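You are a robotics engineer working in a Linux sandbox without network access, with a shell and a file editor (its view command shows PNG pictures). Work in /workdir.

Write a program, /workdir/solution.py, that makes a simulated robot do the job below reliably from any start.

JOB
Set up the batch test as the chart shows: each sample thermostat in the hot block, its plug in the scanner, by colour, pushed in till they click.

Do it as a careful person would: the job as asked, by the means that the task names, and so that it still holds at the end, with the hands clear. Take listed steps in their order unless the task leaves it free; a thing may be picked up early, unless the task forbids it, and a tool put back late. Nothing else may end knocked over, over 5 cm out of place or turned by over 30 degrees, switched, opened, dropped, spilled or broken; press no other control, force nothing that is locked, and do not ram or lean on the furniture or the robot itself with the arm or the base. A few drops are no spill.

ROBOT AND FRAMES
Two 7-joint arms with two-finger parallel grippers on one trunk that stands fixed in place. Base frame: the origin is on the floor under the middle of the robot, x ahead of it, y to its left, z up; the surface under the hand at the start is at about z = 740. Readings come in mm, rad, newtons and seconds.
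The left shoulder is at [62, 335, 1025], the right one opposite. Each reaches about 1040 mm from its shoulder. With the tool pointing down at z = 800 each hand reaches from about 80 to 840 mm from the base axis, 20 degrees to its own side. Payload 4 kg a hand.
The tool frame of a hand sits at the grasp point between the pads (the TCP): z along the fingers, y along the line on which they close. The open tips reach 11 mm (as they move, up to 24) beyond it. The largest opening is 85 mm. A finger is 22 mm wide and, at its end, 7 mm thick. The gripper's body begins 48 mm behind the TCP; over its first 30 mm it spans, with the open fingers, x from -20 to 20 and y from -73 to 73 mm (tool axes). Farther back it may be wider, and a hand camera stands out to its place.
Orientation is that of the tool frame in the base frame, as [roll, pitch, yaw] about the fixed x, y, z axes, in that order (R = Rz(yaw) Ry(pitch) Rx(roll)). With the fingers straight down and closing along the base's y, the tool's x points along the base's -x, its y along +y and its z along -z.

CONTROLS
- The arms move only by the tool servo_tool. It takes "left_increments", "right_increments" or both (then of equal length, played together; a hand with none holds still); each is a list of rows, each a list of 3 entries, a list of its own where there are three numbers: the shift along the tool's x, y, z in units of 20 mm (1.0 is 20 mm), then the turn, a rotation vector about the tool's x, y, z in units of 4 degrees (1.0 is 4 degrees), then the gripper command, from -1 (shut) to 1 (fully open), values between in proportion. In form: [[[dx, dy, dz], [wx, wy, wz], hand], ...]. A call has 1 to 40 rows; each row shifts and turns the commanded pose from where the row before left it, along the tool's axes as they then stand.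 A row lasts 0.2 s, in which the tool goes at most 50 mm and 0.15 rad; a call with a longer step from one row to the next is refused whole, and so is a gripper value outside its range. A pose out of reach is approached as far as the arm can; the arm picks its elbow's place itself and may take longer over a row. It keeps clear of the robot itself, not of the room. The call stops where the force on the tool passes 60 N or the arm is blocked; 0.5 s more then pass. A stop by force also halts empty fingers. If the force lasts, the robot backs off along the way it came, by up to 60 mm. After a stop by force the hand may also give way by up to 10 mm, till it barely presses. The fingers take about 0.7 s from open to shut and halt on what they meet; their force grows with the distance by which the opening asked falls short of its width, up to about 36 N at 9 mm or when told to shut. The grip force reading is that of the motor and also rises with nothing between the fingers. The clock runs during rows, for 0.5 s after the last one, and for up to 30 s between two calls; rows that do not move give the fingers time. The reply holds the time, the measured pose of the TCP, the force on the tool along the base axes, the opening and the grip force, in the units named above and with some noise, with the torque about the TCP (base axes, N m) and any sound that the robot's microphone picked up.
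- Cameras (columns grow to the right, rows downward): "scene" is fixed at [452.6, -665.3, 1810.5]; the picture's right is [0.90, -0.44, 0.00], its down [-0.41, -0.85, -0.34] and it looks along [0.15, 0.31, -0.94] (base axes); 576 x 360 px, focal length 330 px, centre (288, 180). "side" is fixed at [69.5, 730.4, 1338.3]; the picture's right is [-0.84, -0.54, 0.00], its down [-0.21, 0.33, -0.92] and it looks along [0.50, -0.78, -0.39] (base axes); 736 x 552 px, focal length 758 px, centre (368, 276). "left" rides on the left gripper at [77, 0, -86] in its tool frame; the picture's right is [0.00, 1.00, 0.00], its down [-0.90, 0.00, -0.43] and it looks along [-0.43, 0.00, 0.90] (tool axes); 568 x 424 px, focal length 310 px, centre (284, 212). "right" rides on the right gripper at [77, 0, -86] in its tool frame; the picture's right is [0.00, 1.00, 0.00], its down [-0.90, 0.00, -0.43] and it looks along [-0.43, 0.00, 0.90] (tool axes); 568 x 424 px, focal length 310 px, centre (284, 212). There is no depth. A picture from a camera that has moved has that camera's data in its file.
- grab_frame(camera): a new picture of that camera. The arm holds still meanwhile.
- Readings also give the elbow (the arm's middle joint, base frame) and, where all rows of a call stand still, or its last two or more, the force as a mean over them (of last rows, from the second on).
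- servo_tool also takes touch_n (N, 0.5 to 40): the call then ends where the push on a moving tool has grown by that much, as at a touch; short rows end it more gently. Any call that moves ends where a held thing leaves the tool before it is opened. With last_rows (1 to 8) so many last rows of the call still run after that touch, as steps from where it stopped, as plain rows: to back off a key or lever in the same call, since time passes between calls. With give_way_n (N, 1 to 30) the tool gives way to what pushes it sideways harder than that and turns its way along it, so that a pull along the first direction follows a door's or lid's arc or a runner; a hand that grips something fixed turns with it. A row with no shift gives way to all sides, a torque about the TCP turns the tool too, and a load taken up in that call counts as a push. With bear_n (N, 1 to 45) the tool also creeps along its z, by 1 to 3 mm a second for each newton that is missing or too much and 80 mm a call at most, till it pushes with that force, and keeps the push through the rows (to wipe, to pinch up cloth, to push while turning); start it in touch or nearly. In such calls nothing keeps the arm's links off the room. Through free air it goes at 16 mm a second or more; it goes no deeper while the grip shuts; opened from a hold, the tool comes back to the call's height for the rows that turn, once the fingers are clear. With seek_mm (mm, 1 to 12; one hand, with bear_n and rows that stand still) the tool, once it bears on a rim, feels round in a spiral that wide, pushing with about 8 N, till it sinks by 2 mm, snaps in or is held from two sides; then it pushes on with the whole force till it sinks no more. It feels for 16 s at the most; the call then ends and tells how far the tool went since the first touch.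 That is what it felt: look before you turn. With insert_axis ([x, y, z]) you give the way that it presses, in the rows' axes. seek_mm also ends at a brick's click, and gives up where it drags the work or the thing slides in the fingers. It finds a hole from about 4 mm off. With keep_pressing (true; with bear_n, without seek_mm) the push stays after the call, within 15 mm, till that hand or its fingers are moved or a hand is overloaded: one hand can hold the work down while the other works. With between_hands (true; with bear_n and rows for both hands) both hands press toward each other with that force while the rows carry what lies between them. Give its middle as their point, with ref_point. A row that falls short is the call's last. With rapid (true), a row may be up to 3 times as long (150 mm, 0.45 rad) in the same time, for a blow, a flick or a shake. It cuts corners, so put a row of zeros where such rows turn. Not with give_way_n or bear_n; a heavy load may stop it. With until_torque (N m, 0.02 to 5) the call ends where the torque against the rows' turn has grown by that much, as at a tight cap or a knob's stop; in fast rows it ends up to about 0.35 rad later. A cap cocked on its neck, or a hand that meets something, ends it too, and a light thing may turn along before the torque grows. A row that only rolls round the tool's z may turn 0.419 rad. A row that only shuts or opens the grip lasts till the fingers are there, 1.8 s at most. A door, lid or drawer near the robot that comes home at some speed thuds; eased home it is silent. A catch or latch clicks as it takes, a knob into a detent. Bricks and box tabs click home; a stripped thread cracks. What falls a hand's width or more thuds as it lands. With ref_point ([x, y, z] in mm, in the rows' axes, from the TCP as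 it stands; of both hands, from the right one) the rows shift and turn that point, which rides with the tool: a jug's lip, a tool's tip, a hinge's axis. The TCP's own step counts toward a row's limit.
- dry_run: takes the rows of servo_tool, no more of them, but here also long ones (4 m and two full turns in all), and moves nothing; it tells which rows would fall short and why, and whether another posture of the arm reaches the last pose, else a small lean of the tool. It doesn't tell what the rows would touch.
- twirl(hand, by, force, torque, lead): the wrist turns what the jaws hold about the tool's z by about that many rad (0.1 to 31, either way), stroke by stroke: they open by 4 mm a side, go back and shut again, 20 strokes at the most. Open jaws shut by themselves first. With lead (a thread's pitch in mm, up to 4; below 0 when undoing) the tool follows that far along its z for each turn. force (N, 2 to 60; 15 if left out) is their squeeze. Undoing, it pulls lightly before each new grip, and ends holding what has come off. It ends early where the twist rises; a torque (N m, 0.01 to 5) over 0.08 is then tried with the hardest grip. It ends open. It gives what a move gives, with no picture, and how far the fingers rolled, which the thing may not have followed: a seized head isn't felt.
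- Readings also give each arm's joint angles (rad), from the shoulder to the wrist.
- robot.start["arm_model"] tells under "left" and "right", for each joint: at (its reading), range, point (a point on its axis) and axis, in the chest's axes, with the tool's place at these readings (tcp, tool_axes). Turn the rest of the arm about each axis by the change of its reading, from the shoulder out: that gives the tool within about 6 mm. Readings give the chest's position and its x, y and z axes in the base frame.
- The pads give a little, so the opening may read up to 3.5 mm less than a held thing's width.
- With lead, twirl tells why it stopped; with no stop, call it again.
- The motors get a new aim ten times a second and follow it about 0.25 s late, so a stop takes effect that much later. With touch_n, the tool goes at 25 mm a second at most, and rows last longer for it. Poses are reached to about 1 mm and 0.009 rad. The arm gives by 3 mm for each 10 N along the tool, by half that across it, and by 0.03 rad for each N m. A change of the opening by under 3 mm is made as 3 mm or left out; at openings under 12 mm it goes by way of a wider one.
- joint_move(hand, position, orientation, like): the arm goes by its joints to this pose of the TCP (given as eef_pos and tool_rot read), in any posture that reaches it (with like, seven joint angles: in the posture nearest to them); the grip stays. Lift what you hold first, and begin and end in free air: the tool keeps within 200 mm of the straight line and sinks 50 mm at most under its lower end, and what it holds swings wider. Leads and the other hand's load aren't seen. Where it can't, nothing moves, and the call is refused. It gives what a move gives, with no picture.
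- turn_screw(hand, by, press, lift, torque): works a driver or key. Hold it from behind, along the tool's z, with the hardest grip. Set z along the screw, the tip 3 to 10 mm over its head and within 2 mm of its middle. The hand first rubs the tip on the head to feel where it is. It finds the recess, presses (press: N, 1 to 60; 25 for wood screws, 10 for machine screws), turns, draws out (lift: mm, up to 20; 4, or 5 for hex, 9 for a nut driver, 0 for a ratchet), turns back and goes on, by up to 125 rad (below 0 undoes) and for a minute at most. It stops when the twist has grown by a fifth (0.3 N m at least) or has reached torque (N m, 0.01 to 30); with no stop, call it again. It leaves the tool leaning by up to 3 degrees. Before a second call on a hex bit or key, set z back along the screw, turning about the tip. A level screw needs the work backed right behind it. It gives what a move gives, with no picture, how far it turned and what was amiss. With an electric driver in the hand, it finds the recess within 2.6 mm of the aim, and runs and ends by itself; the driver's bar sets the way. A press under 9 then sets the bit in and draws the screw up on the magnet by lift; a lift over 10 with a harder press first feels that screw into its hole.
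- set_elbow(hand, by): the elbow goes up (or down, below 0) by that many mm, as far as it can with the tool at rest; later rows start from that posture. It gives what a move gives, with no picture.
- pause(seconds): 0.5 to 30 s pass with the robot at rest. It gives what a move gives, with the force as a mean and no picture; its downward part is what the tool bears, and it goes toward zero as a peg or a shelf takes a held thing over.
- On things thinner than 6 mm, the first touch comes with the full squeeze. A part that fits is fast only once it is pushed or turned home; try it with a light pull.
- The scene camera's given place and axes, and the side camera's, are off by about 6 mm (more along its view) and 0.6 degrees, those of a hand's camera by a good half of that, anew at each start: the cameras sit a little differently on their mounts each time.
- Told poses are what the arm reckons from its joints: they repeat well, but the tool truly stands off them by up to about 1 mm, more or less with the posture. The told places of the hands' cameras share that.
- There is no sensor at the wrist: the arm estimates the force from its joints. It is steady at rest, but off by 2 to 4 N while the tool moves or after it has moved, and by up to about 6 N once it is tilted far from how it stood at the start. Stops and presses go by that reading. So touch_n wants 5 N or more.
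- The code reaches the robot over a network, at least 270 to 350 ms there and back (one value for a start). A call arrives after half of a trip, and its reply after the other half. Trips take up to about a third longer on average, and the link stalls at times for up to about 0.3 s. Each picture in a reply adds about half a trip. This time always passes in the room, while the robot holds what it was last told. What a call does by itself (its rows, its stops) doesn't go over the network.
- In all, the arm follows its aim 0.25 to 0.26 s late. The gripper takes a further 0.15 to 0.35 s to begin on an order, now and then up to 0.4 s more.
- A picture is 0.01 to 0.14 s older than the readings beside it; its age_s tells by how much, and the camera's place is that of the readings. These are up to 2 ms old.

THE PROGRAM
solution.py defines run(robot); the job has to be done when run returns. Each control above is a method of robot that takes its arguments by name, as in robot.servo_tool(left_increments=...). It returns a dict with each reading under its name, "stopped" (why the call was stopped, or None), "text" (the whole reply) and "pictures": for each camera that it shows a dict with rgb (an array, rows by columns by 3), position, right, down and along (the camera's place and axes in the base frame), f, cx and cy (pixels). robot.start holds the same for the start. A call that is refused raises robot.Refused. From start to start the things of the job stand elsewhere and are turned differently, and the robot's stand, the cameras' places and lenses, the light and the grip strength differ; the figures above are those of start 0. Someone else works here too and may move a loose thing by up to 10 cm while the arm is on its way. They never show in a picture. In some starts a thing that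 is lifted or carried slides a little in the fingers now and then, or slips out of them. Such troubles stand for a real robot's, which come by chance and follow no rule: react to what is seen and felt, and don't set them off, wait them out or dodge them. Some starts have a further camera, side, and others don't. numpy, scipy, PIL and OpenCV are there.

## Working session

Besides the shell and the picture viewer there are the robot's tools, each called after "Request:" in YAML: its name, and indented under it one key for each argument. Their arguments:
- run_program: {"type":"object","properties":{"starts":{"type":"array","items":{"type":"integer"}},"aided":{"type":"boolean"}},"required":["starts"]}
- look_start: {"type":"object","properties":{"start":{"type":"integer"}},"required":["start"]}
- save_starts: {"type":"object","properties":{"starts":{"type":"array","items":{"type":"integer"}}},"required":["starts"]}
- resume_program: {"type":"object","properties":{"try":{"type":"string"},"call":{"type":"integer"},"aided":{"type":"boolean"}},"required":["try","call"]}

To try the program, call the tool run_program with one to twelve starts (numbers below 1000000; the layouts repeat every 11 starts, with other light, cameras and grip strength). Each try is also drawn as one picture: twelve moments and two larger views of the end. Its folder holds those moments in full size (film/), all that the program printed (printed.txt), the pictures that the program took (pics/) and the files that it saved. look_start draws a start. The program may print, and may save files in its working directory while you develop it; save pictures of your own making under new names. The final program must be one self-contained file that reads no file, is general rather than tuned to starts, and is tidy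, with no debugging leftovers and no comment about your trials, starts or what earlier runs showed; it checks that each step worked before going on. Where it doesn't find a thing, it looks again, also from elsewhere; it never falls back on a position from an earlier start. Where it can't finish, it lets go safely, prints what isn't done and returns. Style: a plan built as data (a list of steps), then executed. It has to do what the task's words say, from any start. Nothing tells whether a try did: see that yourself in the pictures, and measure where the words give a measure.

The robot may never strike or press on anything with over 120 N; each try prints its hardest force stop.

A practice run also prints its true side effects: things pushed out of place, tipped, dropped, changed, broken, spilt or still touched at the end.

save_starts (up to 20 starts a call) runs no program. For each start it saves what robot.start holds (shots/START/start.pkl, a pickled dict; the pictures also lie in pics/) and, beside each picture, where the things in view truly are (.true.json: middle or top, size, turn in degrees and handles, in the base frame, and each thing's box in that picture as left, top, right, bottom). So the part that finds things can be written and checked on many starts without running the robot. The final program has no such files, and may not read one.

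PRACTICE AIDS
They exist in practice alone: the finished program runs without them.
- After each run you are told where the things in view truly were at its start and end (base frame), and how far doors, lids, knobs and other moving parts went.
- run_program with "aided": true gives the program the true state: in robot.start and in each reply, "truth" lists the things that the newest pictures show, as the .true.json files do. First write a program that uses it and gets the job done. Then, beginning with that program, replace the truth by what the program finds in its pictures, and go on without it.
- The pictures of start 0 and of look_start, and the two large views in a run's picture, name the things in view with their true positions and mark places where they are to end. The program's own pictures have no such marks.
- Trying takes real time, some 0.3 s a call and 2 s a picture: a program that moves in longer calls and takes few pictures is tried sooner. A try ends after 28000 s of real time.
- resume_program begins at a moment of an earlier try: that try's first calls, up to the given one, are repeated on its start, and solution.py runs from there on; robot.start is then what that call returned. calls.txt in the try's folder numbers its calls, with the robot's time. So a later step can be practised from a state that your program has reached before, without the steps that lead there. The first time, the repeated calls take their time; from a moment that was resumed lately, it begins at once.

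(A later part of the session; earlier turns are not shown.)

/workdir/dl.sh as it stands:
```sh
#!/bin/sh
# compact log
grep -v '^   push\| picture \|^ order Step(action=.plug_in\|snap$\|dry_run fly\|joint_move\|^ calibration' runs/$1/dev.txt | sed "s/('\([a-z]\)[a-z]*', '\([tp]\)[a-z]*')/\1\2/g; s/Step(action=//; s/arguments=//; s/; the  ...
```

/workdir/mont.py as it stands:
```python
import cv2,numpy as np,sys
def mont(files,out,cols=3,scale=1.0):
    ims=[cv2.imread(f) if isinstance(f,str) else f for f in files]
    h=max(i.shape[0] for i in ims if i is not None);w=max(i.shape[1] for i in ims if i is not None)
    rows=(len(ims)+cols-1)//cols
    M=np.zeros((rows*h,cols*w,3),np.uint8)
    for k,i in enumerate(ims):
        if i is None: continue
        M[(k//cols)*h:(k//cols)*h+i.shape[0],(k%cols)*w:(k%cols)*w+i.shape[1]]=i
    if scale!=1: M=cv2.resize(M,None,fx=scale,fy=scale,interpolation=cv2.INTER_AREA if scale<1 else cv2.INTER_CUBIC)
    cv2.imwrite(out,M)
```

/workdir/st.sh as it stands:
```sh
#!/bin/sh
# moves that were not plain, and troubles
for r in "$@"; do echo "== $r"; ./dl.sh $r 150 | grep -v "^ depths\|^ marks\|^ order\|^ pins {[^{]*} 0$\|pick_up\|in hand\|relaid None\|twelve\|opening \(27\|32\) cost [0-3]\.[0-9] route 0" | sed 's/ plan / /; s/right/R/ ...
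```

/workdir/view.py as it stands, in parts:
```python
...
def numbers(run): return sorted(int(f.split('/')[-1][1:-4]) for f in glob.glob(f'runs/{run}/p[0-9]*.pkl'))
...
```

Request:
run_program:
  starts: [71,72,67,68,75,76]

```text
start 71: the program ran to its end; ended at 1112 s after 572 calls; force stops 0; side effects: none; picture: runs/035_start71/film.png
truly, at the start (base frame, mm): red test lead middle [539.0, -195.0, 740.0]; red sample thermostat middle [643.0, -251.0, 746.0], turned -129.0 degrees; red test plug middle [615.0, -284.0, 745.0], turned -129.0 degrees; orange test lead middle [403.0, -466.0, 742.0]; orange sample thermostat middle [560.0, -304.0, 745.0], turned -44.0 degrees; orange test plug middle [246.0, -629.0, 745.0], turned 136.0 degrees; yellow test lead middle [723.0, -300.0, 742.0]; yellow sample thermostat middle [828.0, -347.0, 745.0], turned -125.0 degrees; yellow test plug middle [801.0, -382.0, 745.0], turned -125.0 degrees; green test lead middle [229.0, -821.0, 742.0]; green sample thermostat middle [318.0, -899.0, 745.0], turned -142.0 degrees; green test plug middle [282.0, -924.0, 745.0], turned -142.0 degrees; blue test lead middle [360.0, -446.0, 742.0]; blue sample thermostat middle [507.0, -273.0, 745.0], turned -40.0 degrees; blue test plug middle [214.0, -618.0, 745.0], turned 140.0 degrees; white test lead middle [185.0, -646.0, 742.0]
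truly, at the end (base frame, mm): red test lead middle [500.0, -409.0, 757.0]; red sample thermostat middle [658.0, -360.0, 785.0], turned -136.0 degrees; red test plug middle [451.0, -564.0, 785.0], turned -135.0 degrees; orange test lead middle [463.0, -459.0, 755.0]; orange sample thermostat middle [628.0, -390.0, 785.0], turned -135.0 degrees; orange test plug middle [424.0, -591.0, 785.0], turned -135.0 degrees; yellow test lead middle [457.0, -472.0, 767.0]; yellow sample thermostat middle [598.0, -420.0, 785.0], turned -134.0 degrees; yellow test plug middle [397.0, -618.0, 785.0], turned 93.0 degrees; green test lead middle [425.0, -500.0, 764.0]; green sample thermostat middle [569.0, -450.0, 785.0], turned -135.0 degrees; green test plug middle [370.0, -645.0, 785.0], turned -135.0 degrees; blue test lead middle [387.0, -505.0, 752.0]; blue sample thermostat middle [539.0, -479.0, 785.0], turned -135.0 degrees; blue test plug middle [343.0, -671.0, 785.0], turned -135.0 degrees; white test lead middle [355.0, -557.0, 761.0]
plug_in white thermostat: dropped on purpose
plug_in yellow plug: dropped on purpose
plug_in green thermostat: dropped on purpose
All twelve ends are plugged in.

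start 72: the program ran to its end; ended at 1025 s after 518 calls; force stops 0; side effects: none; picture: runs/035_start72/film.png
truly, at the start (base frame, mm): red test lead middle [714.0, 287.0, 742.0]; red sample thermostat middle [808.0, 359.0, 745.0], turned -64.0 degrees; red test plug middle [826.0, 319.0, 745.0], turned -64.0 degrees; orange test lead middle [627.0, -80.0, 742.0]; orange sample thermostat middle [618.0, 146.0, 745.0], turned 2.0 degrees; orange test plug middle [636.0, -305.0, 745.0], turned -178.0 degrees; yellow test lead middle [642.0, 267.0, 742.0]; yellow sample thermostat middle [725.0, 347.0, 745.0], turned -57.0 degrees; yellow test plug middle [747.0, 309.0, 745.0], turned -57.0 degrees; green test lead middle [672.0, -429.0, 742.0]; green sample thermostat middle [787.0, -408.0, 745.0], turned -125.0 degrees; green test plug middle [760.0, -443.0, 745.0], turned -125.0 degrees; blue test lead middle [556.0, -74.0, 742.0]; blue sample thermostat middle [569.0, 152.0, 745.0], turned -3.0 degrees; blue test plug middle [544.0, -299.0, 745.0], turned 177.0 degrees; white test lead middle [624.0, -359.0, 742.0]
truly, at the end (base frame, mm): red test lead middle [649.0, 67.0, 761.0]; red sample thermostat middle [720.0, 209.0, 785.0], turned -90.0 degrees; red test plug middle [718.0, -80.0, 785.0], turned -91.0 degrees; orange test lead middle [644.0, 30.0, 755.0]; orange sample thermostat middle [720.0, 168.0, 785.0], turned -90.0 degrees; orange test plug middle [718.0, -118.0, 785.0], turned -90.0 degrees; yellow test lead middle [661.0, -20.0, 759.0]; yellow sample thermostat middle [720.0, 125.0, 785.0], turned -89.0 degrees; yellow test plug middle [717.0, -156.0, 785.0], turned -18.0 degrees; green test lead middle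 [653.0, -49.0, 762.0]; green sample thermostat middle [720.0, 84.0, 785.0], turned -91.0 degrees; green test plug middle [718.0, -194.0, 785.0], turned -90.0 degrees; blue test lead middle [629.0, -89.0, 752.0]; blue sample thermostat middle [720.0, 42.0, 785.0], turned -90.0 degrees; blue test plug middle [718.0, -232.0, 785.0], turned -90.0 degrees; white test lead middle [659.0, -131.0, 764.0]
plug_in yellow plug: dropped on purpose
plug_in white thermostat: dropped on purpose
plug_in green thermostat: dropped on purpose
All twelve ends are plugged in.

start 67: the program ran to its end; ended at 1533 s after 813 calls; force stops 1, the hardest at 60 N; side effects: none; picture: runs/035_start67/film.png
truly, at the start (base frame, mm): red test lead middle [515.0, 223.0, 740.0]; red sample thermostat middle [633.0, 240.0, 745.0], turned -92.0 degrees; red test plug middle [629.0, 197.0, 745.0], turned -92.0 degrees; orange test lead middle [688.0, -82.0, 742.0]; orange sample thermostat middle [681.0, 144.0, 745.0], turned 2.0 degrees; orange test plug middle [694.0, -307.0, 745.0], turned -178.0 degrees; yellow test lead middle [559.0, 350.0, 742.0]; yellow sample thermostat middle [673.0, 361.0, 745.0], turned -95.0 degrees; yellow test plug middle [667.0, 317.0, 745.0], turned -95.0 degrees; green test lead middle [646.0, -565.0, 742.0]; green sample thermostat middle [723.0, -475.0, 745.0], turned -51.0 degrees; green test plug middle [749.0, -510.0, 745.0], turned -51.0 degrees; blue test lead middle [591.0, -74.0, 742.0]; blue sample thermostat middle [625.0, 150.0, 745.0], turned -9.0 degrees; blue test plug middle [556.0, -297.0, 745.0], turned 171.0 degrees; white test lead middle [665.0, -428.0, 742.0]
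truly, at the end (base frame, mm): red test lead middle [643.0, 10.0, 758.0]; red sample thermostat middle [720.0, 160.0, 785.0], turned -90.0 degrees; red test plug middle [718.0, -130.0, 785.0], turned -90.0 degrees; orange test lead middle [642.0, -7.0, 759.0]; orange sample thermostat middle [719.0, 117.0, 785.0], turned -88.0 degrees; orange test plug middle [717.0, -168.0, 785.0], turned -92.0 degrees; yellow test lead middle [665.0, -52.0, 766.0]; yellow sample thermostat middle [720.0, 76.0, 785.0], turned -90.0 degrees; yellow test plug middle [717.0, -206.0, 785.0], turned -90.0 degrees; green test lead middle [660.0, -100.0, 767.0]; green sample thermostat middle [720.0, 34.0, 785.0], turned -90.0 degrees; green test plug middle [717.0, -244.0, 785.0], turned -90.0 degrees; blue test lead middle [635.0, -134.0, 752.0]; blue sample thermostat middle [720.0, -9.0, 785.0], turned -90.0 degrees; blue test plug middle [718.0, -282.0, 785.0], turned -90.0 degrees; white test lead middle [663.0, -185.0, 764.0]
plug_in green thermostat: dropped on purpose
plug_in green thermostat: the fingers shut to 20.5 mm on it
plug_in green thermostat: the fingers shut to 20.5 mm on it
plug_in green thermostat: moving it to a better place: stopped in row 6 (left hand): the force on the tool cha
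plug_in green thermostat: dropped on purpose
plug_in green thermostat: moving it to a better place: stopped in row 6 (left hand): the force on the tool pas
plug_in green thermostat: it could not be brought to where a hand can take it
All twelve ends are plugged in.

start 68: the program ran to its end; ended at 1216 s after 665 calls; force stops 0; side effects: none; picture: runs/035_start68/film.png
truly, at the start (base frame, mm): red test lead middle [589.0, -193.0, 742.0]; red sample thermostat middle [686.0, -262.0, 745.0], turned -136.0 degrees; red test plug middle [652.0, -291.0, 745.0], turned -136.0 degrees; orange test lead middle [402.0, -517.0, 742.0]; orange sample thermostat middle [582.0, -381.0, 745.0], turned -53.0 degrees; orange test plug middle [221.0, -653.0, 745.0], turned 127.0 degrees; yellow test lead middle [700.0, -199.0, 742.0]; yellow sample thermostat middle [762.0, -285.0, 745.0], turned -139.0 degrees; yellow test plug middle [727.0, -312.0, 745.0], turned -139.0 degrees; green test lead middle [47.0, -772.0, 742.0]; green sample thermostat middle [166.0, -774.0, 745.0], turned -101.0 degrees; green test plug middle [155.0, -816.0, 745.0], turned -102.0 degrees; blue test lead middle [387.0, -401.0, 742.0]; blue sample thermostat middle [520.0, -218.0, 745.0], turned -36.0 degrees; blue test plug middle [254.0, -583.0, 745.0], turned 144.0 degrees; white test lead middle [247.0, -796.0, 742.0]
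truly, at the end (base frame, mm): red test lead middle [520.0, -431.0, 763.0]; red sample thermostat middle [658.0, -360.0, 785.0], turned -135.0 degrees; red test plug middle [451.0, -564.0, 785.0], turned -135.0 degrees; orange test lead middle [487.0, -471.0, 754.0]; orange sample thermostat middle [627.0, -390.0, 785.0], turned -134.0 degrees; orange test plug middle [424.0, -591.0, 785.0], turned -135.0 degrees; yellow test lead middle [441.0, -465.0, 762.0]; yellow sample thermostat middle [598.0, -420.0, 785.0], turned -134.0 degrees; yellow test plug middle [397.0, -617.0, 785.0], turned -113.0 degrees; green test lead middle [411.0, -492.0, 765.0]; green sample thermostat middle [568.0, -450.0, 785.0], turned -134.0 degrees; green test plug middle [370.0, -644.0, 785.0], turned -136.0 degrees; blue test lead middle [410.0, -507.0, 754.0]; blue sample thermostat middle [539.0, -479.0, 785.0], turned -135.0 degrees; blue test plug middle [343.0, -672.0, 785.0], turned -135.0 degrees; white test lead middle [349.0, -559.0, 755.0]
plug_in white thermostat: the fingers shut to 20.8 mm on it
plug_in white thermostat: moving it to a better place: stopped in row 11 (right hand): the force on the tool c
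plug_in white thermostat: the fingers shut to 1.6 mm on it
plug_in white thermostat: it is nowhere to be seen
plug_in white thermostat: it is nowhere to be seen
plug_in white thermostat: it is nowhere to be seen
plug_in white thermostat: it is nowhere to be seen
Not done: white thermostat

start 75: the program ran to its end; ended at 1525 s after 816 calls; force stops 2, the hardest at 60 N; side effects: none; picture: runs/035_start75/film.png
truly, at the start (base frame, mm): red test lead middle [665.0, 351.0, 742.0]; red sample thermostat middle [783.0, 366.0, 745.0], turned -93.0 degrees; red test plug middle [778.0, 322.0, 745.0], turned -93.0 degrees; orange test lead middle [653.0, 62.0, 742.0]; orange sample thermostat middle [654.0, 288.0, 745.0], turned 0.0 degrees; orange test plug middle [651.0, -164.0, 745.0], turned 180.0 degrees; yellow test lead middle [578.0, 397.0, 742.0]; yellow sample thermostat middle [659.0, 479.0, 745.0], turned -56.0 degrees; yellow test plug middle [682.0, 441.0, 745.0], turned -56.0 degrees; green test lead middle [536.0, -381.0, 742.0]; green sample thermostat middle [655.0, -382.0, 745.0], turned -100.0 degrees; green test plug middle [643.0, -425.0, 745.0], turned -99.0 degrees; blue test lead middle [578.0, 14.0, 742.0]; blue sample thermostat middle [573.0, 240.0, 745.0], turned 1.0 degrees; blue test plug middle [582.0, -211.0, 745.0], turned -179.0 degrees; white test lead middle [526.0, -338.0, 742.0]
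truly, at the end (base frame, mm): red test lead middle [665.0, 111.0, 766.0]; red sample thermostat middle [720.0, 259.0, 785.0], turned -89.0 degrees; red test plug middle [717.0, -30.0, 785.0], turned -90.0 degrees; orange test lead middle [635.0, 58.0, 753.0]; orange sample thermostat middle [720.0, 218.0, 785.0], turned -90.0 degrees; orange test plug middle [718.0, -68.0, 785.0], turned -90.0 degrees; yellow test lead middle [678.0, 29.0, 780.0]; yellow sample thermostat middle [720.0, 175.0, 785.0], turned -89.0 degrees; yellow test plug middle [718.0, -106.0, 785.0], turned -90.0 degrees; green test lead middle [655.0, -3.0, 760.0]; green sample thermostat middle [720.0, 134.0, 785.0], turned -90.0 degrees; green test plug middle [718.0, -144.0, 785.0], turned -90.0 degrees; blue test lead middle [627.0, -29.0, 754.0]; blue sample thermostat middle [720.0, 91.0, 785.0], turned -90.0 degrees; blue test plug middle [718.0, -182.0, 785.0], turned -91.0 degrees; white test lead middle [642.0, -89.0, 757.0]
plug_in green thermostat: dropped on purpose
plug_in red plug: dropped on purpose
plug_in red plug: it did not stay in its socket
plug_in red plug: moving it to a better place: stopped in row 5 (left hand): the force on the tool passed its 
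plug_in red plug: dropped on purpose
plug_in red plug: moving it to a better place: stopped in row 4 (left hand): the force on the tool passed its 
plug_in red plug: its nose did not find the socket
All twelve ends are plugged in.

start 76: the program ran to its end; ended at 1762 s after 902 calls; force stops 1, the hardest at 60 N; side effects: none; picture: runs/035_start76/film.png
truly, at the start (base frame, mm): red test lead middle [757.0, 309.0, 742.0]; red sample thermostat middle [875.0, 324.0, 745.0], turned -93.0 degrees; red test plug middle [870.0, 280.0, 745.0], turned -94.0 degrees; orange test lead middle [618.0, -9.0, 742.0]; orange sample thermostat middle [611.0, 217.0, 745.0], turned 2.0 degrees; orange test plug middle [626.0, -235.0, 745.0], turned -178.0 degrees; yellow test lead middle [605.0, 427.0, 742.0]; yellow sample thermostat middle [720.0, 425.0, 745.0], turned -102.0 degrees; yellow test plug middle [709.0, 383.0, 745.0], turned -102.0 degrees; green test lead middle [570.0, -379.0, 742.0]; green sample thermostat middle [679.0, -425.0, 745.0], turned -124.0 degrees; green test plug middle [653.0, -461.0, 745.0], turned -124.0 degrees; blue test lead middle [593.0, -85.0, 742.0]; blue sample thermostat middle [577.0, 141.0, 745.0], turned 4.0 degrees; blue test plug middle [609.0, -310.0, 745.0], turned -176.0 degrees; white test lead middle [666.0, -309.0, 742.0]
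truly, at the end (base frame, mm): red test lead middle [644.0, 67.0, 770.0]; red sample thermostat middle [719.0, 209.0, 785.0], turned -88.0 degrees; red test plug middle [717.0, -80.0, 785.0], turned 116.0 degrees; orange test lead middle [642.0, 35.0, 753.0]; orange sample thermostat middle [720.0, 168.0, 785.0], turned -90.0 degrees; orange test plug middle [717.0, -118.0, 785.0], turned -90.0 degrees; yellow test lead middle [633.0, -1.0, 768.0]; yellow sample thermostat middle [617.0, 122.0, 757.0], turned -144.0 degrees; yellow test plug middle [717.0, -156.0, 785.0], turned -93.0 degrees; green test lead middle [664.0, -58.0, 767.0]; green sample thermostat middle [720.0, 84.0, 785.0], turned 90.0 degrees; green test plug middle [718.0, -194.0, 785.0], turned -90.0 degrees; blue test lead middle [641.0, -118.0, 752.0]; blue sample thermostat middle [720.0, 42.0, 785.0], turned -90.0 degrees; blue test plug middle [718.0, -232.0, 785.0], turned -90.0 degrees; white test lead middle [666.0, -138.0, 763.0]
plug_in green thermostat: dropped on purpose
plug_in green thermostat: its nose did not find the socket
plug_in green thermostat: the fingers shut to 1.2 mm on it
plug_in green thermostat: it is nowhere to be seen
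plug_in green thermostat: it could not be brought to where a hand can take it
plug_in green thermostat: dropped on purpose
plug_in green thermostat: a cord hangs on the left hand
All twelve ends are plugged in.
```

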